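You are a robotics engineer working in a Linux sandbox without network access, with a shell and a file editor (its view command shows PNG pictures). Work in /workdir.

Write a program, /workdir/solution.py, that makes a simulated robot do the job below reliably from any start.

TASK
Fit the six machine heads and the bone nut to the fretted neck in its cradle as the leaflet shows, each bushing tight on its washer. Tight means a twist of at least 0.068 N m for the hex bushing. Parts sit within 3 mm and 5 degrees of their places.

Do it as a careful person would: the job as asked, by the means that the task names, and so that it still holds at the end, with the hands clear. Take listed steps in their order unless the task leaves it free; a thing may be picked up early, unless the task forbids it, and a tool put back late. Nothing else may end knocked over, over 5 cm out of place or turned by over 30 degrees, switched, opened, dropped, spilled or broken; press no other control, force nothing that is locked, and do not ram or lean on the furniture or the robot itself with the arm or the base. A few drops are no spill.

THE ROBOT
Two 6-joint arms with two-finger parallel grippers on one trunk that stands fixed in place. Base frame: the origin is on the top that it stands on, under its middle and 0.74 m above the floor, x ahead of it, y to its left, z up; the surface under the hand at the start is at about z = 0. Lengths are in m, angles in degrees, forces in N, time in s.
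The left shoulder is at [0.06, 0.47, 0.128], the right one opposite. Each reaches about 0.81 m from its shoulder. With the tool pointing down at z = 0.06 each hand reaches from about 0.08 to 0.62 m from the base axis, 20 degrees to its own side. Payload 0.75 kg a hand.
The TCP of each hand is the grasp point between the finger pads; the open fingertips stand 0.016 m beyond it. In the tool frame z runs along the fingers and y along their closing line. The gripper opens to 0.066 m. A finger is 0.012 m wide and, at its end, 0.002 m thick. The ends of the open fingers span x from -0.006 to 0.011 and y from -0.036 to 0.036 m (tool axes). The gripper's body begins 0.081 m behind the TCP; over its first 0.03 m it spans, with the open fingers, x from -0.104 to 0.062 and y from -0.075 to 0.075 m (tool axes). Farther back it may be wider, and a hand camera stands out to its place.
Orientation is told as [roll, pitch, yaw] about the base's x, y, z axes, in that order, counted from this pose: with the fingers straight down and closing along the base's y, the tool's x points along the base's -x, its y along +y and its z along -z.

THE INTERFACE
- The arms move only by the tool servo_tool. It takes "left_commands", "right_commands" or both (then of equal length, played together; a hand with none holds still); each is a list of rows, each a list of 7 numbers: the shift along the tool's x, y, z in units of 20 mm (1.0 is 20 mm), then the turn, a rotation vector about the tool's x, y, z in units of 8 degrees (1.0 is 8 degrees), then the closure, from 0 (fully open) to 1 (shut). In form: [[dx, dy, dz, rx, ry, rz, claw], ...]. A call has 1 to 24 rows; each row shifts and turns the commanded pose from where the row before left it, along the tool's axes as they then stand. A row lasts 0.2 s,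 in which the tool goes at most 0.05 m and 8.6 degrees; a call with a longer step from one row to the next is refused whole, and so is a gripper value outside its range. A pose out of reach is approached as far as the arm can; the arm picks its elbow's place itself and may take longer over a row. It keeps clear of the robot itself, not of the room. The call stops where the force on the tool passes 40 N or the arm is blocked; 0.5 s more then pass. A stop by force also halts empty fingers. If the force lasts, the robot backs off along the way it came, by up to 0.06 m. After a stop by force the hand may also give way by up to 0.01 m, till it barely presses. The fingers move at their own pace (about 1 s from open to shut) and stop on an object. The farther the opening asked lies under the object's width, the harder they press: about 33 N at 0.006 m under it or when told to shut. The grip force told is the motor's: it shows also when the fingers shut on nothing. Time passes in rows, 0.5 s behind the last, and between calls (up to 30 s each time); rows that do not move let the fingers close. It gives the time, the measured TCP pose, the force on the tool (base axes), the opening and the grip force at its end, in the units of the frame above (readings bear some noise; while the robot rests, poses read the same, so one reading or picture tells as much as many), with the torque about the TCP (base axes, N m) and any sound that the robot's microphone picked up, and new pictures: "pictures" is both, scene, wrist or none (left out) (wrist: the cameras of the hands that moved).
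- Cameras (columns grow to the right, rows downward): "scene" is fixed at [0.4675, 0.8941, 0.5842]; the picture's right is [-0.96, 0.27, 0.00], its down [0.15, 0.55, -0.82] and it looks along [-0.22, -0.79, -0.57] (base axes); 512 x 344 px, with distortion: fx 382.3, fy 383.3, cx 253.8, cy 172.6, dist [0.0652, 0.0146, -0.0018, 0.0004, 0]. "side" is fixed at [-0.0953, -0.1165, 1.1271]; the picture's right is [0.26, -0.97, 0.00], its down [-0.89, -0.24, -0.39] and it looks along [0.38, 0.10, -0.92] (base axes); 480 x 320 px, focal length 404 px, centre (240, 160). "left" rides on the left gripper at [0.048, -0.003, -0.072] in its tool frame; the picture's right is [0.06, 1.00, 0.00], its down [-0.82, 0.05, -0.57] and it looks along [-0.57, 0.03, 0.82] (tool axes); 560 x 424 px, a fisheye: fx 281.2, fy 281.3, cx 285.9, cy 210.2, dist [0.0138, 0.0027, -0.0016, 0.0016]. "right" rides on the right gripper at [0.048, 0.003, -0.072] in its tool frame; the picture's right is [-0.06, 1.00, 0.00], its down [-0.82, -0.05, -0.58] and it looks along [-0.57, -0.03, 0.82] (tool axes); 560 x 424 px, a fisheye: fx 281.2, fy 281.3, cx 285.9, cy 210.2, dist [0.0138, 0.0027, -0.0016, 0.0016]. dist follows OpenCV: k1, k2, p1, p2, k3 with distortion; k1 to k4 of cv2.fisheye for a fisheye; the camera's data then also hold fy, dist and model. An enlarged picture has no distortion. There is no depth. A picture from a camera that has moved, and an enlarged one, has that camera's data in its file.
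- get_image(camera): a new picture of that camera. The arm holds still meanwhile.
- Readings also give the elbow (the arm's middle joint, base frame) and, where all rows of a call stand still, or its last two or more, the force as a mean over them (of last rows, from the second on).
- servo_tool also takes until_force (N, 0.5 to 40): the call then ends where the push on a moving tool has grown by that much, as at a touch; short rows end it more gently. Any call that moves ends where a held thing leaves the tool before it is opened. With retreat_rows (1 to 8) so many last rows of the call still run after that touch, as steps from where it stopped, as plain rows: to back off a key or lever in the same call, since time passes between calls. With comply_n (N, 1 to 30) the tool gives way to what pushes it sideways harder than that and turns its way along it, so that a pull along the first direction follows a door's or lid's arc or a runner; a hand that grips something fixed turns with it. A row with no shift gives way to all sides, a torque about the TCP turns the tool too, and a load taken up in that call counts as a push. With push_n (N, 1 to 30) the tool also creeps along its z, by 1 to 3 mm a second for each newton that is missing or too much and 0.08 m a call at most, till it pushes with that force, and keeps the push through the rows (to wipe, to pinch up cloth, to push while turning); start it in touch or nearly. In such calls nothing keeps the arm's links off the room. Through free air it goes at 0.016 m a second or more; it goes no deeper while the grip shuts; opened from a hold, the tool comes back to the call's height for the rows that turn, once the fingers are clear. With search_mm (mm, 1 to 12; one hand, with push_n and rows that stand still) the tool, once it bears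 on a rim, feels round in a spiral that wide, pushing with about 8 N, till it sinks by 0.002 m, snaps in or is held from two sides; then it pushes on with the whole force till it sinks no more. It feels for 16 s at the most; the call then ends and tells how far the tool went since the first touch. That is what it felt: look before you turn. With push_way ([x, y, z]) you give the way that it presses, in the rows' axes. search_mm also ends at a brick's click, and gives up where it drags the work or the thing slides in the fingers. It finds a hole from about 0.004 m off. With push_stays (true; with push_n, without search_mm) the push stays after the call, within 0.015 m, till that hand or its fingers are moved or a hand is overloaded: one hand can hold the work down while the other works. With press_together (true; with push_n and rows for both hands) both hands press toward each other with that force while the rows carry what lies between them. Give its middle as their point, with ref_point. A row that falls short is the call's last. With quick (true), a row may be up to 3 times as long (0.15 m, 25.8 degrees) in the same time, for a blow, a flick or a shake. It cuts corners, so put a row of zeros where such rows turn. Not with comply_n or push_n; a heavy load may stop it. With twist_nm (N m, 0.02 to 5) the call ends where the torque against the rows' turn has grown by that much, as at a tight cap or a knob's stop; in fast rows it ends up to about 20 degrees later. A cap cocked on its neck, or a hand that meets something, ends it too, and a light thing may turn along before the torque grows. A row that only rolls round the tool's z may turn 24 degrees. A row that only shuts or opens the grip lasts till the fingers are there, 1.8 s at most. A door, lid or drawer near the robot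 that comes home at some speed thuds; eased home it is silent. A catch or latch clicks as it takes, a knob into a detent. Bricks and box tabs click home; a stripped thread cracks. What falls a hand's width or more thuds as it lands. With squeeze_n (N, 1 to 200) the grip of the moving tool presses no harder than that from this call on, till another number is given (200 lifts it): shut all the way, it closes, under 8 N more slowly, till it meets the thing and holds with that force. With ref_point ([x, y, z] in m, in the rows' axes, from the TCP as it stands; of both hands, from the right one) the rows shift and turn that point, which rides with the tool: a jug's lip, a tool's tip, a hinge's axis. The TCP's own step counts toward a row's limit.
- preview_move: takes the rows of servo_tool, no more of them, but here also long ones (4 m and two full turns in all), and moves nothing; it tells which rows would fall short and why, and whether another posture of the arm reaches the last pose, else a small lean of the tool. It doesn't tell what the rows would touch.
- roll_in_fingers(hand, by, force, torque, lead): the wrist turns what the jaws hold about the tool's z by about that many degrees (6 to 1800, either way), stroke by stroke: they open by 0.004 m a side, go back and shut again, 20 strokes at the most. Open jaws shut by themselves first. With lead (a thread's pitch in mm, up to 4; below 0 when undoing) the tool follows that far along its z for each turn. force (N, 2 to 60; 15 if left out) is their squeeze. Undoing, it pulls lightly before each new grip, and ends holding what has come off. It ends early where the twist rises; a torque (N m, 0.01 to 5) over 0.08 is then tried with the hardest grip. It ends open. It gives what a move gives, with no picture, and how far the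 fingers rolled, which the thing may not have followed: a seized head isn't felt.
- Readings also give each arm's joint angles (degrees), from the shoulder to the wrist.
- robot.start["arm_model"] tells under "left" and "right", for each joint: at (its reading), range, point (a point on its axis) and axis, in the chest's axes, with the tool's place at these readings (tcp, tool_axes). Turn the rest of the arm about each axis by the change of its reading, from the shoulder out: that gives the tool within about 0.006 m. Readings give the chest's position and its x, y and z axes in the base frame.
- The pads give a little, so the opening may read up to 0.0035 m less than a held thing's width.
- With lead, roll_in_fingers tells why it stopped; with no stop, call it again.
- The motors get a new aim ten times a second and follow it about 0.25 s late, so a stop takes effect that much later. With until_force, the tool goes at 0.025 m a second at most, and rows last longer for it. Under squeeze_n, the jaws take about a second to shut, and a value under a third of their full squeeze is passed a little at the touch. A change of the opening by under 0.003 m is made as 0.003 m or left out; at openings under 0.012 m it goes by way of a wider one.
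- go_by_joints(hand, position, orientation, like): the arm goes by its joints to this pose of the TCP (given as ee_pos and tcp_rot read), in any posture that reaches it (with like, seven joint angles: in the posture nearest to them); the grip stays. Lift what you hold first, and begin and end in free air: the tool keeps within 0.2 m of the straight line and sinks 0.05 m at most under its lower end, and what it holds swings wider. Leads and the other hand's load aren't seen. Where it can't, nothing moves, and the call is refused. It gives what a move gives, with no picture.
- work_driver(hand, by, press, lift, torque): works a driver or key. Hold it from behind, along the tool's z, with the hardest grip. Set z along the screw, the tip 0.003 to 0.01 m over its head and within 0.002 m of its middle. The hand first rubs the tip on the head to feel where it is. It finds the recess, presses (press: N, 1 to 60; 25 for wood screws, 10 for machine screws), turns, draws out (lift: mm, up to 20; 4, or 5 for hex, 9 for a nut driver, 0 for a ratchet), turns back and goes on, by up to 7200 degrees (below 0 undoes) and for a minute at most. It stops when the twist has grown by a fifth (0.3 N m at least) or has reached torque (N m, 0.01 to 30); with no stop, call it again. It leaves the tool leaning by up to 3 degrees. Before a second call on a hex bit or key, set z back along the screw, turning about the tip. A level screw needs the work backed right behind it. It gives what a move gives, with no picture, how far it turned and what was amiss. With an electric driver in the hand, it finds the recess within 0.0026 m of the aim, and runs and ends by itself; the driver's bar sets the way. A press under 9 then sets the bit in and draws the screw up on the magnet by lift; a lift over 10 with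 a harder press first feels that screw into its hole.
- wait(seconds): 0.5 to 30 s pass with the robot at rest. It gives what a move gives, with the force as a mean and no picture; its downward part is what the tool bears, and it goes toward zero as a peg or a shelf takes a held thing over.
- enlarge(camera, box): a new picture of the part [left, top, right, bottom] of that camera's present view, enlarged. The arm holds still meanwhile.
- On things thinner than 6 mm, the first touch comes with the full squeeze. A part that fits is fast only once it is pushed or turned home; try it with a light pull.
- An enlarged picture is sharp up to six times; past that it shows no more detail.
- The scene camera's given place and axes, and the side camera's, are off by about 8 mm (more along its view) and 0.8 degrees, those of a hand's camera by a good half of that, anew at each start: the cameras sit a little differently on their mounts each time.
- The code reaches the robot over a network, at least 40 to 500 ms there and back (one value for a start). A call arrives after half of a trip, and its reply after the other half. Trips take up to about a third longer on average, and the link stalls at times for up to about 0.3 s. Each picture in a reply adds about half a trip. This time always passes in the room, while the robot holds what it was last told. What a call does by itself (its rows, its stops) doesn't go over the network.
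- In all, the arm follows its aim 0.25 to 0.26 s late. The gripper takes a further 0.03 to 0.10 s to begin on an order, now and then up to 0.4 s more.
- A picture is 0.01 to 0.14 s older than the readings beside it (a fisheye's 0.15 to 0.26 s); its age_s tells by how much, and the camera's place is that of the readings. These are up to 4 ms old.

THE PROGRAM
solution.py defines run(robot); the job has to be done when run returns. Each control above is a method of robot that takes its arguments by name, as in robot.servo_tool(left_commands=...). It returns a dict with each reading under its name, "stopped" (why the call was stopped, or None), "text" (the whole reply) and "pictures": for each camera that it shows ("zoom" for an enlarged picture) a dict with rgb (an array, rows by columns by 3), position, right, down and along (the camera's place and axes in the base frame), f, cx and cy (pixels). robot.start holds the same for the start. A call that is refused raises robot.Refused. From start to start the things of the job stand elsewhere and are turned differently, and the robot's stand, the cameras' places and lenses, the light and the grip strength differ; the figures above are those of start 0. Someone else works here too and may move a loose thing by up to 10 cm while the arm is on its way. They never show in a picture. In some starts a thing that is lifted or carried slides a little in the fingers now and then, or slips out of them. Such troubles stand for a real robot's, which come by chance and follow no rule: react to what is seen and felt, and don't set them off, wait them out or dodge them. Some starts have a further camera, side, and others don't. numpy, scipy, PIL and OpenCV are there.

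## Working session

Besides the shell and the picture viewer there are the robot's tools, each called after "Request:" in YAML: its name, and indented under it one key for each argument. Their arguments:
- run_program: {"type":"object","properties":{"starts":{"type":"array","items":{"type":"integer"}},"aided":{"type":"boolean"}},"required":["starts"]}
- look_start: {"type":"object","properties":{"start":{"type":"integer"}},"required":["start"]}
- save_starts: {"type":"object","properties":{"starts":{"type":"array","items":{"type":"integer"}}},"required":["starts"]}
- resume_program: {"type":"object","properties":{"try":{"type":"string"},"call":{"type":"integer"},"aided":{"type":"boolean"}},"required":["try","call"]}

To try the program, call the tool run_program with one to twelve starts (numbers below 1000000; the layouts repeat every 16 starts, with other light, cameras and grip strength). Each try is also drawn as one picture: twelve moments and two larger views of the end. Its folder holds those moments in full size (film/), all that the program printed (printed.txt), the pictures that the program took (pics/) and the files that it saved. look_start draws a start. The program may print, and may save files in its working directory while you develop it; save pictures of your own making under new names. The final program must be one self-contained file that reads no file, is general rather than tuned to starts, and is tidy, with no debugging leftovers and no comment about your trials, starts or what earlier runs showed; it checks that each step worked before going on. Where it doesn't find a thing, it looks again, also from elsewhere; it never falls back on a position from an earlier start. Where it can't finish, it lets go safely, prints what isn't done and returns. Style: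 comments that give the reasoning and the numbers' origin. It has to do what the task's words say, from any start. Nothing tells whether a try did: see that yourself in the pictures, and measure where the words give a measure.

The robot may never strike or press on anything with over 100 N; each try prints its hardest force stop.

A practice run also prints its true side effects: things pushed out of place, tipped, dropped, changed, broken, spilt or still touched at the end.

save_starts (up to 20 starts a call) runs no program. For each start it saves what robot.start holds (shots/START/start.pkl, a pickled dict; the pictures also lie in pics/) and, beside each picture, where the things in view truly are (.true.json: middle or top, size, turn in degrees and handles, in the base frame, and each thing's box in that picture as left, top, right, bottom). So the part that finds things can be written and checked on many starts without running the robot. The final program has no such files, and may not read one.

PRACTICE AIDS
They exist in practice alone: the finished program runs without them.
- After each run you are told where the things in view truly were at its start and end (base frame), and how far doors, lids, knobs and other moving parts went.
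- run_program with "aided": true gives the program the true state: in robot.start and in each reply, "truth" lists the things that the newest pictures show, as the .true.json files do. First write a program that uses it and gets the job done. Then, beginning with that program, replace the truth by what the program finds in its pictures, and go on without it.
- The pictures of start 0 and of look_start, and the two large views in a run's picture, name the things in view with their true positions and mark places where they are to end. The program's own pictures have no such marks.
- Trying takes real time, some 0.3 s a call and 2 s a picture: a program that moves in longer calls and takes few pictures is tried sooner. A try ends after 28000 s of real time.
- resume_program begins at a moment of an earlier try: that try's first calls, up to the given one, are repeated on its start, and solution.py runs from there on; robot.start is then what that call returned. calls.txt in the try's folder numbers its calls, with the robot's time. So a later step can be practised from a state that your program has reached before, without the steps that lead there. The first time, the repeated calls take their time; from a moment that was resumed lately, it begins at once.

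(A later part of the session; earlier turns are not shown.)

Request:
run_program:
  starts: [161,162,164,165,167,168,169,170,171,172,173,175]

```text
start 161: the program ran to its end; ended at 1606 s after 1141 calls; force stops 0; side effects: none; picture: runs/039_start161/film.png
truly, at the start (base frame, m): fretted maple neck middle [0.403, -0.222, 0.014], turned -90.0 degrees; slotted bone nut middle [0.125, 0.094, 0.005], turned -167.0 degrees; machine head middle [0.142, 0.223, 0.02], turned 67.0 degrees; dished washer middle [0.457, 0.355, 0.018], turned -90.0 degrees; machine head middle [0.489, 0.092, 0.02], turned 51.0 degrees; dished washer middle [0.457, 0.321, 0.018], turned -90.0 degrees; machine head middle [0.363, 0.271, 0.02], turned 170.0 degrees; dished washer middle [0.457, 0.287, 0.018], turned -90.0 degrees; machine head middle [0.588, 0.198, 0.02], turned 140.0 degrees; dished washer middle [0.457, 0.253, 0.018], turned -90.0 degrees; machine head middle [0.222, 0.335, 0.02], turned -15.0 degrees; dished washer middle [0.457, 0.219, 0.018], turned -90.0 degrees; machine head middle [0.59, 0.334, 0.02], turned -104.0 degrees; dished washer middle [0.457, 0.185, 0.018], turned -90.0 degrees; hex bushing middle [0.369, 0.421, 0.005], turned -93.0 degrees; hex bushing middle [0.338, 0.36, 0.005], turned 23.0 degrees
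truly, at the end (base frame, m): fretted maple neck middle [0.298, -0.198, 0.047], turned -90.0 degrees; slotted bone nut middle [0.299, -0.052, 0.061], turned -90.0 degrees; machine head middle [0.33, 0.005, 0.042], turned -93.0 degrees; machine head middle [0.264, 0.089, 0.042], turned 86.0 degrees; dished washer middle [0.277, 0.087, 0.048], turned 176.0 degrees; machine head middle [0.33, 0.085, 0.042], turned -94.0 degrees; dished washer middle [0.317, 0.047, 0.048], turned -160.0 degrees; machine head middle [0.33, 0.045, 0.042], turned -93.0 degrees; machine head middle [0.264, 0.049, 0.042], turned 87.0 degrees; machine head middle [0.264, 0.009, 0.042], turned 87.0 degrees; hex bushing middle [0.317, 0.087, 0.046], turned -7.0 degrees; hex bushing middle [0.317, 0.047, 0.046], turned 86.0 degrees; hex bushing middle [0.277, 0.047, 0.046], turned -89.0 degrees; hex bushing middle [0.277, 0.087, 0.046], turned 13.0 degrees; hex bushing middle [0.317, 0.007, 0.046], turned 138.0 degrees; hex bushing middle [0.277, 0.007, 0.046], turned 177.0 degrees
done

start 162: the program ran to its end; ended at 2275 s after 1448 calls; force stops 0; side effects: none; picture: runs/039_start162/film.png
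truly, at the start (base frame, m): fretted maple neck middle [0.411, -0.222, 0.014], turned -89.0 degrees; slotted bone nut middle [0.281, 0.234, 0.005], turned -89.0 degrees; machine head middle [0.289, 0.283, 0.02], turned 36.0 degrees; dished washer middle [0.436, 0.399, 0.018], turned -82.0 degrees; machine head middle [0.265, 0.417, 0.02], turned 148.0 degrees; dished washer middle [0.441, 0.365, 0.018], turned -82.0 degrees; machine head middle [0.206, 0.201, 0.02], turned 24.0 degrees; dished washer middle [0.446, 0.331, 0.018], turned -82.0 degrees; machine head middle [0.602, 0.392, 0.02], turned 40.0 degrees; machine head middle [0.586, 0.17, 0.02], turned -106.0 degrees; machine head middle [0.578, 0.248, 0.02], turned 134.0 degrees; dished washer middle [0.461, 0.231, 0.018], turned -82.0 degrees; hex bushing middle [0.559, 0.379, 0.005], turned -36.0 degrees; hex bushing middle [0.517, 0.121, 0.005], turned 93.0 degrees; hex bushing middle [0.303, 0.343, 0.005], turned 83.0 degrees; hex bushing middle [0.433, 0.172, 0.005], turned 17.0 degrees
truly, at the end (base frame, m): fretted maple neck middle [0.298, -0.198, 0.047], turned -90.0 degrees; slotted bone nut middle [0.298, -0.051, 0.061], turned 90.0 degrees; machine head middle [0.329, 0.086, 0.042], turned -92.0 degrees; machine head middle [0.329, 0.046, 0.042], turned -93.0 degrees; machine head middle [0.329, 0.006, 0.042], turned -92.0 degrees; machine head middle [0.263, 0.01, 0.042], turned 88.0 degrees; machine head middle [0.263, 0.09, 0.042], turned 87.0 degrees; machine head middle [0.263, 0.05, 0.042], turned 87.0 degrees; hex bushing middle [0.316, 0.088, 0.046], turned 43.0 degrees; hex bushing middle [0.316, 0.048, 0.046], turned 134.0 degrees; hex bushing middle [0.316, 0.008, 0.046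], turned 157.0 degrees; red nut driver middle [0.519, -0.379, 0.031], turned -109.0 degrees; bushing board middle [0.467, 0.318, 0.01], turned -82.0 degrees; neck cradle middle [0.296, -0.194, 0.023], turned -90.0 degrees; care tray middle [0.447, 0.801, 0.014], turned -90.0 degrees
done

start 164: the program ran to its end; ended at 1885 s after 1281 calls; force stops 0; side effects: none; picture: runs/039_start164/film.png
truly, at the start (base frame, m): fretted maple neck middle [0.424, -0.221, 0.014], turned -92.0 degrees; slotted bone nut middle [0.505, 0.04, 0.005], turned 128.0 degrees; machine head middle [0.505, 0.41, 0.02], turned 30.0 degrees; dished washer middle [0.474, 0.338, 0.018], turned -96.0 degrees; machine head middle [0.614, 0.184, 0.02], turned 66.0 degrees; machine head middle [0.313, 0.292, 0.02], turned -94.0 degrees; dished washer middle [0.466, 0.27, 0.018], turned -96.0 degrees; machine head middle [0.366, 0.45, 0.02], turned -136.0 degrees; dished washer middle [0.463, 0.236, 0.018], turned -96.0 degrees; machine head middle [0.655, 0.364, 0.02], turned 21.0 degrees; dished washer middle [0.459, 0.202, 0.018], turned -96.0 degrees; machine head middle [0.302, 0.4, 0.02], turned -156.0 degrees; dished washer middle [0.455, 0.169, 0.018], turned -96.0 degrees; hex bushing middle [0.15, 0.251, 0.005], turned 63.0 degrees; hex bushing middle [0.581, 0.226, 0.005], turned -55.0 degrees; hex bushing middle [0.218, 0.336, 0.005], turned -178.0 degrees
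truly, at the end (base frame, m): fretted maple neck middle [0.297, -0.199, 0.047], turned -90.0 degrees; slotted bone nut middle [0.505, 0.04, 0.005], turned 128.0 degrees; machine head middle [0.33, 0.005, 0.042], turned -90.0 degrees; machine head middle [0.264, 0.088, 0.042], turned 90.0 degrees; dished washer middle [0.277, 0.087, 0.048], turned -141.0 degrees; machine head middle [0.33, 0.085, 0.042], turned -90.0 degrees; dished washer middle [0.317, 0.046, 0.048], turned -123.0 degrees; machine head middle [0.264, 0.048, 0.042], turned 90.0 degrees; dished washer middle [0.278, 0.046, 0.048], turned 143.0 degrees; machine head middle [0.264, 0.008, 0.042], turned 90.0 degrees; dished washer middle [0.317, 0.007, 0.048], turned 156.0 degrees; machine head middle [0.33, 0.045, 0.042], turned -90.0 degrees; dished washer middle [0.276, 0.007, 0.048], turned -178.0 degrees; hex bushing middle [0.15, 0.251, 0.005], turned 63.0 degrees; hex bushing middle [0.581, 0.226, 0.005], turned -55.0 degrees; hex bushing middle [0.218, 0.336, 0.005], turned -178.0 degrees
FAILED washer 6 a washer is not in sight

start 165: the program ran to its end; ended at 2126 s after 1259 calls; force stops 0; side effects: none; picture: runs/039_start165/film.png
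truly, at the start (base frame, m): fretted maple neck middle [0.42, -0.253, 0.014], turned -92.0 degrees; slotted bone nut middle [0.476, 0.12, 0.005], turned -28.0 degrees; machine head middle [0.279, 0.281, 0.02], turned 42.0 degrees; dished washer middle [0.48, 0.372, 0.018], turned -88.0 degrees; machine head middle [0.354, 0.195, 0.02], turned 43.0 degrees; dished washer middle [0.481, 0.338, 0.018], turned -88.0 degrees; machine head middle [0.125, 0.24, 0.02], turned 95.0 degrees; dished washer middle [0.482, 0.304, 0.018], turned -88.0 degrees; machine head middle [0.299, 0.199, 0.02], turned 7.0 degrees; dished washer middle [0.483, 0.271, 0.018], turned -88.0 degrees; machine head middle [0.226, 0.2, 0.02], turned 113.0 degrees; dished washer middle [0.484, 0.237, 0.018], turned -88.0 degrees; machine head middle [0.372, 0.304, 0.02], turned -99.0 degrees; dished washer middle [0.485, 0.203, 0.018], turned -88.0 degrees; hex bushing middle [0.517, 0.089, 0.005], turned 54.0 degrees; hex bushing middle [0.441, 0.287, 0.005], turned 67.0 degrees
truly, at the end (base frame, m): fretted maple neck middle [0.298, -0.198, 0.047], turned -90.0 degrees; slotted bone nut middle [0.299, -0.052, 0.061], turned 90.0 degrees; machine head middle [0.33, 0.045, 0.042], turned -93.0 degrees; dished washer middle [0.317, 0.088, 0.048], turned 97.0 degrees; machine head middle [0.264, 0.09, 0.042], turned 87.0 degrees; machine head middle [0.264, 0.01, 0.042], turned 87.0 degrees; machine head middle [0.33, 0.086, 0.042], turned -92.0 degrees; machine head middle [0.33, 0.005, 0.042], turned -93.0 degrees; dished washer middle [0.317, 0.008, 0.048], turned 106.0 degrees; machine head middle [0.264, 0.05, 0.042], turned 87.0 degrees; hex bushing middle [0.317, 0.088, 0.046],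 turned -168.0 degrees; hex bushing middle [0.277, 0.007, 0.046], turned 116.0 degrees; hex bushing middle [0.317, 0.008, 0.046], turned 7.0 degrees; red nut driver middle [0.528, -0.349, 0.031], turned -66.0 degrees; bushing board middle [0.501, 0.288, 0.01], turned -88.0 degrees; neck cradle middle [0.297, -0.194, 0.023], turned -90.0 degrees
done

start 167: the program ran to its end; ended at 1945 s after 1351 calls; force stops 0; side effects: none; picture: runs/039_start167/film.png
truly, at the start (base frame, m): fretted maple neck middle [0.432, -0.206, 0.014], turned -90.0 degrees; slotted bone nut middle [0.543, 0.131, 0.005], turned 18.0 degrees; machine head middle [0.209, 0.386, 0.02], turned 180.0 degrees; dished washer middle [0.457, 0.355, 0.018], turned -90.0 degrees; machine head middle [0.541, 0.432, 0.02], turned 57.0 degrees; dished washer middle [0.457, 0.321, 0.018], turned -90.0 degrees; machine head middle [0.424, 0.444, 0.02], turned -100.0 degrees; dished washer middle [0.457, 0.287, 0.018], turned -90.0 degrees; machine head middle [0.35, 0.283, 0.02], turned -50.0 degrees; dished washer middle [0.457, 0.253, 0.018], turned -90.0 degrees; machine head middle [0.158, 0.246, 0.02], turned 17.0 degrees; dished washer middle [0.457, 0.219, 0.018], turned -90.0 degrees; machine head middle [0.33, 0.214, 0.02], turned -125.0 degrees; dished washer middle [0.457, 0.185, 0.018], turned -90.0 degrees; hex bushing middle [0.584, 0.289, 0.005], turned 32.0 degrees; hex bushing middle [0.105, 0.31, 0.005], turned -111.0 degrees
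truly, at the end (base frame, m): fretted maple neck middle [0.298, -0.198, 0.048], turned -90.0 degrees; slotted bone nut middle [0.543, 0.131, 0.005], turned 18.0 degrees; machine head middle [0.33, 0.005, 0.043], turned -93.0 degrees; dished washer middle [0.318, 0.094, 0.034], turned -32.0 degrees; machine head middle [0.264, 0.01, 0.043], turned 87.0 degrees; dished washer middle [0.277, 0.087, 0.049], turned -68.0 degrees; machine head middle [0.33, 0.045, 0.043], turned -93.0 degrees; machine head middle [0.264, 0.09, 0.043], turned 86.0 degrees; dished washer middle [0.277, 0.047, 0.049], turned -91.0 degrees; machine head middle [0.264, 0.049, 0.043], turned 87.0 degrees; machine head middle [0.33, 0.087, 0.043], turned -92.0 degrees; hex bushing middle [0.277, 0.047, 0.047], turned 115.0 degrees; hex bushing middle [0.317, 0.089, 0.046], turned 81.0 degrees; red nut driver middle [0.506, -0.293, 0.031], turned -96.0 degrees; bushing board middle [0.475, 0.27, 0.01], turned -91.0 degrees; neck cradle middle [0.297, -0.195, 0.023], turned -90.0 degrees
FAILED bushing 6 no washer shows under a bushing

start 168: the program ran to its end; ended at 1820 s after 1201 calls; force stops 0; side effects: none; picture: runs/039_start168/film.png
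truly, at the start (base frame, m): fretted maple neck middle [0.41, -0.144, 0.014], turned -91.0 degrees; slotted bone nut middle [0.506, 0.047, 0.005], turned -102.0 degrees; machine head middle [0.374, 0.557, 0.02], turned 63.0 degrees; dished washer middle [0.457, 0.455, 0.018], turned -90.0 degrees; machine head middle [0.32, 0.285, 0.02], turned 98.0 degrees; dished washer middle [0.457, 0.421, 0.018], turned -90.0 degrees; machine head middle [0.451, 0.568, 0.02], turned -84.0 degrees; dished washer middle [0.457, 0.387, 0.018], turned -90.0 degrees; machine head middle [0.323, 0.391, 0.02], turned -13.0 degrees; dished washer middle [0.457, 0.353, 0.018], turned -90.0 degrees; machine head middle [0.174, 0.527, 0.02], turned -179.0 degrees; machine head middle [0.242, 0.292, 0.02], turned -15.0 degrees; dished washer middle [0.457, 0.285, 0.018], turned -90.0 degrees; hex bushing middle [0.573, 0.386, 0.005], turned -92.0 degrees; hex bushing middle [0.554, 0.526, 0.005], turned 46.0 degrees; hex bushing middle [0.487, 0.208, 0.005], turned 12.0 degrees
truly, at the end (base frame, m): fretted maple neck middle [0.298, -0.098, 0.047], turned -90.0 degrees; slotted bone nut middle [0.296, 0.048, 0.061], turned 90.0 degrees; machine head middle [0.329, 0.105, 0.042], turned -93.0 degrees; machine head middle [0.329, 0.185, 0.042], turned -93.0 degrees; machine head middle [0.263, 0.109, 0.042], turned 88.0 degrees; dished washer middle [0.316, 0.148, 0.048], turned 136.0 degrees; machine head middle [0.263, 0.19, 0.042], turned 87.0 degrees; dished washer middle [0.276, 0.148, 0.048], turned -166.0 degrees; machine head middle [0.263, 0.15, 0.042], turned 87.0 degrees; dished washer middle [0.317, 0.108, 0.048], turned 53.0 degrees; machine head middle [0.329, 0.145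, 0.042], turned -93.0 degrees; dished washer middle [0.277, 0.107, 0.048], turned 54.0 degrees; hex bushing middle [0.316, 0.107, 0.046], turned 176.0 degrees; hex bushing middle [0.276, 0.187, 0.046], turned 139.0 degrees; hex bushing middle [0.316, 0.147, 0.046], turned 179.0 degrees; hex bushing middle [0.316, 0.188, 0.046], turned -10.0 degrees
done

start 169: the program ran to its end; ended at 2362 s after 1269 calls; force stops 0; side effects: none; picture: runs/039_start169/film.png
truly, at the start (base frame, m): fretted maple neck middle [0.42, -0.292, 0.014], turned -92.0 degrees; slotted bone nut middle [0.423, 0.101, 0.005], turned 2.0 degrees; machine head middle [0.233, 0.376, 0.02], turned -1.0 degrees; dished washer middle [0.463, 0.358, 0.018], turned -90.0 degrees; machine head middle [0.315, 0.268, 0.02], turned 123.0 degrees; dished washer middle [0.463, 0.324, 0.018], turned -90.0 degrees; machine head middle [0.255, 0.266, 0.02], turned -5.0 degrees; dished washer middle [0.462, 0.29, 0.018], turned -90.0 degrees; machine head middle [0.476, 0.421, 0.02], turned 105.0 degrees; dished washer middle [0.462, 0.256, 0.018], turned -90.0 degrees; machine head middle [0.348, 0.202, 0.02], turned -42.0 degrees; dished washer middle [0.462, 0.222, 0.018], turned -90.0 degrees; machine head middle [0.339, 0.343, 0.02], turned -34.0 degrees; dished washer middle [0.462, 0.188, 0.018], turned -90.0 degrees; hex bushing middle [0.688, 0.28, 0.005], turned 126.0 degrees; hex bushing middle [0.558, 0.242, 0.005], turned 75.0 degrees
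truly, at the end (base frame, m): fretted maple neck middle [0.298, -0.198, 0.047], turned -90.0 degrees; slotted bone nut middle [0.297, -0.052, 0.061], turned 90.0 degrees; machine head middle [0.264, 0.009, 0.042], turned 87.0 degrees; dished washer middle [0.317, 0.087, 0.048], turned 101.0 degrees; machine head middle [0.264, 0.089, 0.042], turned 87.0 degrees; dished washer middle [0.277, 0.087, 0.048], turned 78.0 degrees; machine head middle [0.33, 0.005, 0.042], turned -93.0 degrees; dished washer middle [0.317, 0.047, 0.048], turned 82.0 degrees; machine head middle [0.264, 0.049, 0.042], turned 87.0 degrees; dished washer middle [0.277, 0.047, 0.048], turned 50.0 degrees; machine head middle [0.33, 0.085, 0.042], turned -93.0 degrees; machine head middle [0.33, 0.045, 0.042], turned -93.0 degrees; hex bushing middle [0.317, 0.047, 0.046], turned 153.0 degrees; hex bushing middle [0.277, 0.087, 0.046], turned 132.0 degrees; hex bushing middle [0.277, 0.047, 0.046], turned -14.0 degrees; hex bushing middle [0.317, 0.087, 0.046], turned 151.0 degrees
done

start 170: the program ran to its end; ended at 1745 s after 1140 calls; force stops 0; side effects: none; picture: runs/039_start170/film.png
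truly, at the start (base frame, m): fretted maple neck middle [0.413, -0.172, 0.014], turned -90.0 degrees; slotted bone nut middle [0.481, 0.099, 0.005], turned 9.0 degrees; machine head middle [0.382, 0.274, 0.02], turned -160.0 degrees; dished washer middle [0.453, 0.392, 0.018], turned -96.0 degrees; machine head middle [0.384, 0.388, 0.02], turned -175.0 degrees; dished washer middle [0.449, 0.359, 0.018], turned -96.0 degrees; machine head middle [0.289, 0.353, 0.02], turned 115.0 degrees; dished washer middle [0.446, 0.325, 0.018], turned -96.0 degrees; machine head middle [0.314, 0.414, 0.02], turned 88.0 degrees; dished washer middle [0.442, 0.291, 0.018], turned -96.0 degrees; machine head middle [0.59, 0.473, 0.02], turned -166.0 degrees; dished washer middle [0.439, 0.257, 0.018], turned -96.0 degrees; machine head middle [0.673, 0.245, 0.02], turned 29.0 degrees; dished washer middle [0.436, 0.223, 0.018], turned -96.0 degrees; hex bushing middle [0.482, 0.474, 0.005], turned -19.0 degrees; hex bushing middle [0.342, 0.327, 0.005], turned 151.0 degrees
truly, at the end (base frame, m): fretted maple neck middle [0.298, -0.148, 0.047], turned -90.0 degrees; slotted bone nut middle [0.298, -0.002, 0.061], turned 90.0 degrees; machine head middle [0.329, 0.135, 0.042], turned -93.0 degrees; machine head middle [0.264, 0.1, 0.042], turned 87.0 degrees; machine head middle [0.264, 0.14, 0.042], turned 87.0 degrees; machine head middle [0.33, 0.095, 0.042], turned -93.0 degrees; machine head middle [0.264, 0.059, 0.042], turned 89.0 degrees; dished washer middle [0.317, 0.057, 0.048], turned 105.0 degrees; machine head middle [0.33, 0.055, 0.042], turned -92.0 degrees; dished washer middle [0.277, 0.057, 0.048], turned 110.0 degrees; hex bushing middle [0.277, 0.057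, 0.046], turned -40.0 degrees; hex bushing middle [0.277, 0.137, 0.046], turned 142.0 degrees; hex bushing middle [0.316, 0.138, 0.046], turned 156.0 degrees; hex bushing middle [0.317, 0.057, 0.046], turned 120.0 degrees; hex bushing middle [0.317, 0.097, 0.046], turned 141.0 degrees; bushing board middle [0.462, 0.306, 0.01], turned -96.0 degrees
done

start 171: the program ran to its end; ended at 2024 s after 1452 calls; force stops 0; side effects: none; picture: runs/039_start171/film.png
truly, at the start (base frame, m): fretted maple neck middle [0.424, -0.229, 0.014], turned -91.0 degrees; slotted bone nut middle [0.492, -0.109, 0.005], turned -160.0 degrees; machine head middle [0.293, 0.189, 0.02], turned -93.0 degrees; dished washer middle [0.426, 0.312, 0.018], turned -82.0 degrees; machine head middle [0.58, 0.422, 0.02], turned 153.0 degrees; dished washer middle [0.431, 0.278, 0.018], turned -82.0 degrees; machine head middle [0.139, 0.13, 0.02], turned 143.0 degrees; dished washer middle [0.436, 0.245, 0.018], turned -82.0 degrees; machine head middle [0.296, 0.297, 0.02], turned 72.0 degrees; dished washer middle [0.441, 0.211, 0.018], turned -82.0 degrees; machine head middle [0.352, 0.363, 0.02], turned 42.0 degrees; dished washer middle [0.446, 0.177, 0.018], turned -82.0 degrees; machine head middle [0.116, 0.253, 0.02], turned -116.0 degrees; dished washer middle [0.45, 0.144, 0.018], turned -82.0 degrees; hex bushing middle [0.5, 0.085, 0.005], turned 30.0 degrees; hex bushing middle [0.375, 0.422, 0.005], turned 130.0 degrees
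truly, at the end (base frame, m): fretted maple neck middle [0.297, -0.199, 0.047], turned -90.0 degrees; slotted bone nut middle [0.295, -0.053, 0.061], turned -90.0 degrees; machine head middle [0.264, 0.089, 0.042], turned 86.0 degrees; dished washer middle [0.317, 0.087, 0.048], turned 146.0 degrees; machine head middle [0.264, 0.009, 0.042], turned 87.0 degrees; dished washer middle [0.277, 0.087, 0.048], turned 137.0 degrees; machine head middle [0.264, 0.049, 0.042], turned 87.0 degrees; dished washer middle [0.317, 0.047, 0.048], turned 20.0 degrees; machine head middle [0.33, 0.085, 0.042], turned -94.0 degrees; dished washer middle [0.277, 0.047, 0.048], turned 152.0 degrees; machine head middle [0.33, 0.045, 0.042], turned -93.0 degrees; machine head middle [0.33, 0.005, 0.042], turned -93.0 degrees; hex bushing middle [0.277, 0.087, 0.046], turned -30.0 degrees; hex bushing middle [0.317, 0.087, 0.046], turned 142.0 degrees; hex bushing middle [0.317, 0.007, 0.046], turned -153.0 degrees; hex bushing middle [0.277, 0.007, 0.046], turned 10.0 degrees
done

start 172: the program ran to its end; ended at 1802 s after 1315 calls; force stops 0; side effects: none; picture: runs/039_start172/film.png
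truly, at the start (base frame, m): fretted maple neck middle [0.414, -0.2, 0.014], turned -90.0 degrees; slotted bone nut middle [0.648, 0.346, 0.005], turned 70.0 degrees; machine head middle [0.169, 0.092, 0.02], turned 68.0 degrees; dished washer middle [0.457, 0.355, 0.018], turned -90.0 degrees; machine head middle [0.344, 0.314, 0.02], turned -3.0 degrees; dished washer middle [0.457, 0.321, 0.018], turned -90.0 degrees; machine head middle [0.125, 0.353, 0.02], turned 57.0 degrees; dished washer middle [0.457, 0.287, 0.018], turned -90.0 degrees; machine head middle [0.692, 0.249, 0.02], turned -84.0 degrees; dished washer middle [0.457, 0.253, 0.018], turned -90.0 degrees; machine head middle [0.172, 0.177, 0.02], turned -138.0 degrees; dished washer middle [0.457, 0.219, 0.018], turned -90.0 degrees; machine head middle [0.24, 0.264, 0.02], turned 170.0 degrees; dished washer middle [0.457, 0.185, 0.018], turned -90.0 degrees; hex bushing middle [0.347, 0.419, 0.005], turned 166.0 degrees; hex bushing middle [0.384, 0.26, 0.005], turned -50.0 degrees
truly, at the end (base frame, m): fretted maple neck middle [0.298, -0.198, 0.047], turned -90.0 degrees; slotted bone nut middle [0.299, -0.052, 0.061], turned -90.0 degrees; machine head middle [0.33, 0.045, 0.042], turned -94.0 degrees; machine head middle [0.33, 0.085, 0.042], turned -94.0 degrees; machine head middle [0.33, 0.005, 0.042], turned -93.0 degrees; machine head middle [0.264, 0.009, 0.042], turned 87.0 degrees; machine head middle [0.265, 0.089, 0.042], turned 90.0 degrees; machine head middle [0.264, 0.049, 0.042], turned 86.0 degrees; hex bushing middle [0.278, 0.087, 0.046], turned -179.0 degrees; hex bushing middle [0.317, 0.007, 0.046], turned -4.0 degrees; hex bushing middle [0.277, 0.047,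 0.046], turned 126.0 degrees; hex bushing middle [0.317, 0.047, 0.046], turned -12.0 degrees; red nut driver middle [0.528, -0.343, 0.031], turned -94.0 degrees; bushing board middle [0.476, 0.271, 0.01], turned -90.0 degrees; neck cradle middle [0.297, -0.195, 0.023], turned -90.0 degrees; care tray middle [0.447, 0.801, 0.014], turned -90.0 degrees
done

start 173: the program ran to its end; ended at 3014 s after 1608 calls; force stops 0; side effects: none; picture: runs/039_start173/film.png
truly, at the start (base frame, m): fretted maple neck middle [0.433, -0.301, 0.014], turned -90.0 degrees; slotted bone nut middle [0.395, 0.068, 0.005], turned -81.0 degrees; machine head middle [0.171, 0.339, 0.02], turned -167.0 degrees; dished washer middle [0.457, 0.355, 0.018], turned -90.0 degrees; machine head middle [0.6, 0.324, 0.02], turned -179.0 degrees; dished washer middle [0.457, 0.321, 0.018], turned -90.0 degrees; machine head middle [0.285, 0.403, 0.02], turned -9.0 degrees; dished washer middle [0.457, 0.287, 0.018], turned -90.0 degrees; machine head middle [0.373, 0.435, 0.02], turned 65.0 degrees; dished washer middle [0.457, 0.253, 0.018], turned -90.0 degrees; machine head middle [0.473, 0.101, 0.02], turned -48.0 degrees; dished washer middle [0.457, 0.219, 0.018], turned -90.0 degrees; machine head middle [0.356, 0.213, 0.02], turned -168.0 degrees; dished washer middle [0.457, 0.185, 0.018], turned -90.0 degrees; hex bushing middle [0.27, 0.181, 0.005], turned 138.0 degrees; hex bushing middle [0.389, 0.145, 0.005], turned 95.0 degrees
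truly, at the end (base frame, m): fretted maple neck middle [0.298, -0.198, 0.047], turned -90.0 degrees; slotted bone nut middle [0.298, -0.052, 0.061], turned -90.0 degrees; machine head middle [0.33, 0.005, 0.042], turned -93.0 degrees; dished washer middle [0.456, 0.356, 0.018], turned -91.0 degrees; machine head middle [0.264, 0.009, 0.042], turned 87.0 degrees; dished washer middle [0.277, 0.087, 0.048], turned -14.0 degrees; machine head middle [0.33, 0.045, 0.042], turned -93.0 degrees; dished washer middle [0.317, 0.048, 0.048], turned 62.0 degrees; machine head middle [0.264, 0.05, 0.042], turned 87.0 degrees; dished washer middle [0.277, 0.047, 0.048], turned 163.0 degrees; machine head middle [0.264, 0.09, 0.042], turned 86.0 degrees; dished washer middle [0.317, 0.008, 0.048], turned 133.0 degrees; machine head middle [0.196, 0.273, 0.018], turned -98.0 degrees; dished washer middle [0.277, 0.007, 0.048], turned 92.0 degrees; hex bushing middle [0.317, 0.007, 0.046], turned 140.0 degrees; hex bushing middle [0.317, 0.047, 0.046], turned 145.0 degrees
FAILED machine head 6 a machine head is not in sight
done

start 175: the program ran to its end; ended at 2038 s after 1233 calls; force stops 0; side effects: none; picture: runs/039_start175/film.png
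truly, at the start (base frame, m): fretted maple neck middle [0.358, -0.188, 0.014], turned -90.0 degrees; slotted bone nut middle [0.588, 0.231, 0.005], turned 21.0 degrees; machine head middle [0.298, 0.408, 0.02], turned 32.0 degrees; dished washer middle [0.407, 0.405, 0.018], turned -90.0 degrees; machine head middle [0.199, 0.242, 0.02], turned 156.0 degrees; dished washer middle [0.407, 0.371, 0.018], turned -90.0 degrees; machine head middle [0.341, 0.47, 0.02], turned 86.0 degrees; dished washer middle [0.407, 0.337, 0.018], turned -90.0 degrees; machine head middle [0.298, 0.331, 0.02], turned 160.0 degrees; dished washer middle [0.407, 0.303, 0.018], turned -90.0 degrees; machine head middle [0.58, 0.292, 0.02], turned 132.0 degrees; dished washer middle [0.407, 0.269, 0.018], turned -90.0 degrees; machine head middle [0.136, 0.357, 0.02], turned -127.0 degrees; dished washer middle [0.407, 0.235, 0.018], turned -90.0 degrees; hex bushing middle [0.602, 0.372, 0.005], turned -13.0 degrees; hex bushing middle [0.152, 0.122, 0.005], turned 141.0 degrees
truly, at the end (base frame, m): fretted maple neck middle [0.248, -0.148, 0.047], turned -90.0 degrees; slotted bone nut middle [0.247, -0.001, 0.061], turned 90.0 degrees; machine head middle [0.214, 0.139, 0.042], turned 87.0 degrees; machine head middle [0.28, 0.095, 0.042], turned -93.0 degrees; machine head middle [0.214, 0.059, 0.042], turned 88.0 degrees; machine head middle [0.28, 0.135, 0.042], turned -94.0 degrees; machine head middle [0.28, 0.056, 0.042], turned -92.0 degrees; machine head middle [0.214, 0.1, 0.042], turned 87.0 degrees; hex bushing middle [0.227, 0.097, 0.046], turned -29.0 degrees; hex bushing middle [0.267, 0.097, 0.046], turned -30.0 degrees; hex bushing middle [0.227, 0.057,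 0.046], turned 134.0 degrees; bushing board middle [0.425, 0.32, 0.01], turned -89.0 degrees; red nut driver middle [0.505, -0.279, 0.031], turned -97.0 degrees; neck cradle middle [0.247, -0.145, 0.023], turned -90.0 degrees
done
```

```bash
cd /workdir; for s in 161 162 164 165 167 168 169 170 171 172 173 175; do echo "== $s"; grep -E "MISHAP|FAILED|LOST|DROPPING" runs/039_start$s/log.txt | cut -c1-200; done
```

```text
== 161
[74 144] MISHAP a machine head is no longer where it was
[232 329] DROPPING [264.76 291.    76.62] [ 0.78 -0.02  0.62]
== 162
[247 384] DROPPING [353.31 393.11  76.37] [0.02 0.72 0.69]
[276 447] MISHAP a machine head is no longer where it was
[1333 2090] MISHAP the nut does not show in the fingers
[1337 2094] MISHAP the nut does not show in the fingers
[1348 2115] MISHAP a nut is no longer where it was
== 164
[272 441] DROPPING [308.75 319.61  70.22] [ 0.64 -0.34  0.69]
[298 495] MISHAP a machine head is no longer where it was
[546 812] MISHAP the fingers missed the washer
[549 819] MISHAP a washer is no longer where it was
[623 931] MISHAP a washer is not in sight
[700 1033] MISHAP a washer is not in sight
[766 1139] MISHAP a washer is not in sight
[843 1248] MISHAP a washer is not in sight
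[918 1346] MISHAP a washer is not in sight
[986 1453] MISHAP a washer is not in sight
[1059 1561] MISHAP a washer is not in sight
[1134 1659] MISHAP a washer is not in sight
[1203 1765] MISHAP a washer is not in sight
[1279 1878] MISHAP a washer is not in sight
[1279 1878] FAILED washer 6 a washer is not in sight
== 165
[226 377] DROPPING [327.39 357.89  79.2 ] [-0.2  -0.76  0.62]
[253 432] MISHAP a machine head is no longer where it was
[653 1056] MISHAP a bushing has been moved
== 167
[246 347] DROPPING [316.6  355.27  77.19] [-0.36  0.63  0.68]
[578 744] MISHAP a bushing has shifted in the fingers
[799 1112] MISHAP the bushing slipped from the fingers
[801 1113] LOST bushing [243.01 215.75  28.07] #187
[1304 1894] MISHAP no washer shows under a bushing
[1308 1898] MISHAP no washer shows under a bushing
[1312 1902] MISHAP no washer shows under a bushing
[1316 1906] MISHAP no washer shows under a bushing
[1320 1910] MISHAP no washer shows under a bushing
[1324 1914] MISHAP no washer shows under a bushing
[1328 1918] MISHAP no washer shows under a bushing
[1332 1922] MISHAP no washer shows under a bushing
[1336 1926] MISHAP no washer shows under a bushing
[1340 1930] MISHAP no washer shows under a bushing
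[1344 1934] MISHAP no washer shows under a bushing
[1348 1938] MISHAP no washer shows under a bushing
[1349 1940] FAILED bushing 6 no washer shows under a bushing
== 168
[167 262] MISHAP the machine head does not show in the fingers
[171 266] MISHAP the machine head does not show in the fingers
[184 283] MISHAP a machine head is no longer where it was
[297 423] DROPPING [356.35 340.19  79.16] [0.58 0.58 0.58]
[752 1073] MISHAP the fingers do not get to the bushing
[760 1100] MISHAP the fingers do not get to the bushing
[873 1286] MISHAP the fingers do not get to the bushing
== 169
[244 437] DROPPING [351.59 324.83  73.93] [ 0.63 -0.36  0.69]
[931 1707] MISHAP a bushing has been moved
== 170
[243 367] DROPPING [249.04 386.71  77.99] [-0.55 -0.52  0.66]
== 171
[281 373] DROPPING [325.77 304.05  75.19] [0.2  0.76 0.61]
[1306 1794] MISHAP a bushing does not come tight
== 172
[253 356] DROPPING [330.01 303.28  74.7 ] [ 0.2  -0.72  0.66]
[578 710] MISHAP a bushing has shifted in the fingers
[681 880] MISHAP a bushing is no longer where it was
[1272 1740] MISHAP the nut does not sit in its slot
== 173
[241 328] DROPPING [246.32 322.73  78.16] [-0.18 -0.73  0.66]
[289 449] MISHAP a machine head is not in sight
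[331 566] MISHAP a machine head is not in sight
[382 715] MISHAP a machine head is not in sight
[430 850] MISHAP a machine head is not in sight
[472 961] MISHAP a machine head is not in sight
[521 1092] MISHAP a machine head is not in sight
[570 1227] MISHAP a machine head is not in sight
[612 1329] MISHAP a machine head is not in sight
[660 1455] MISHAP a machine head is not in sight
[709 1592] MISHAP a machine head is not in sight
[752 1726] MISHAP a machine head is not in sight
[803 1867] MISHAP a machine head is not in sight
[803 1867] FAILED machine head 6 a machine head is not in sight
== 175
[239 392] DROPPING [318.75 353.1   75.18] [0.21 0.76 0.61]
[555 851] MISHAP a bushing is no longer where it was
```

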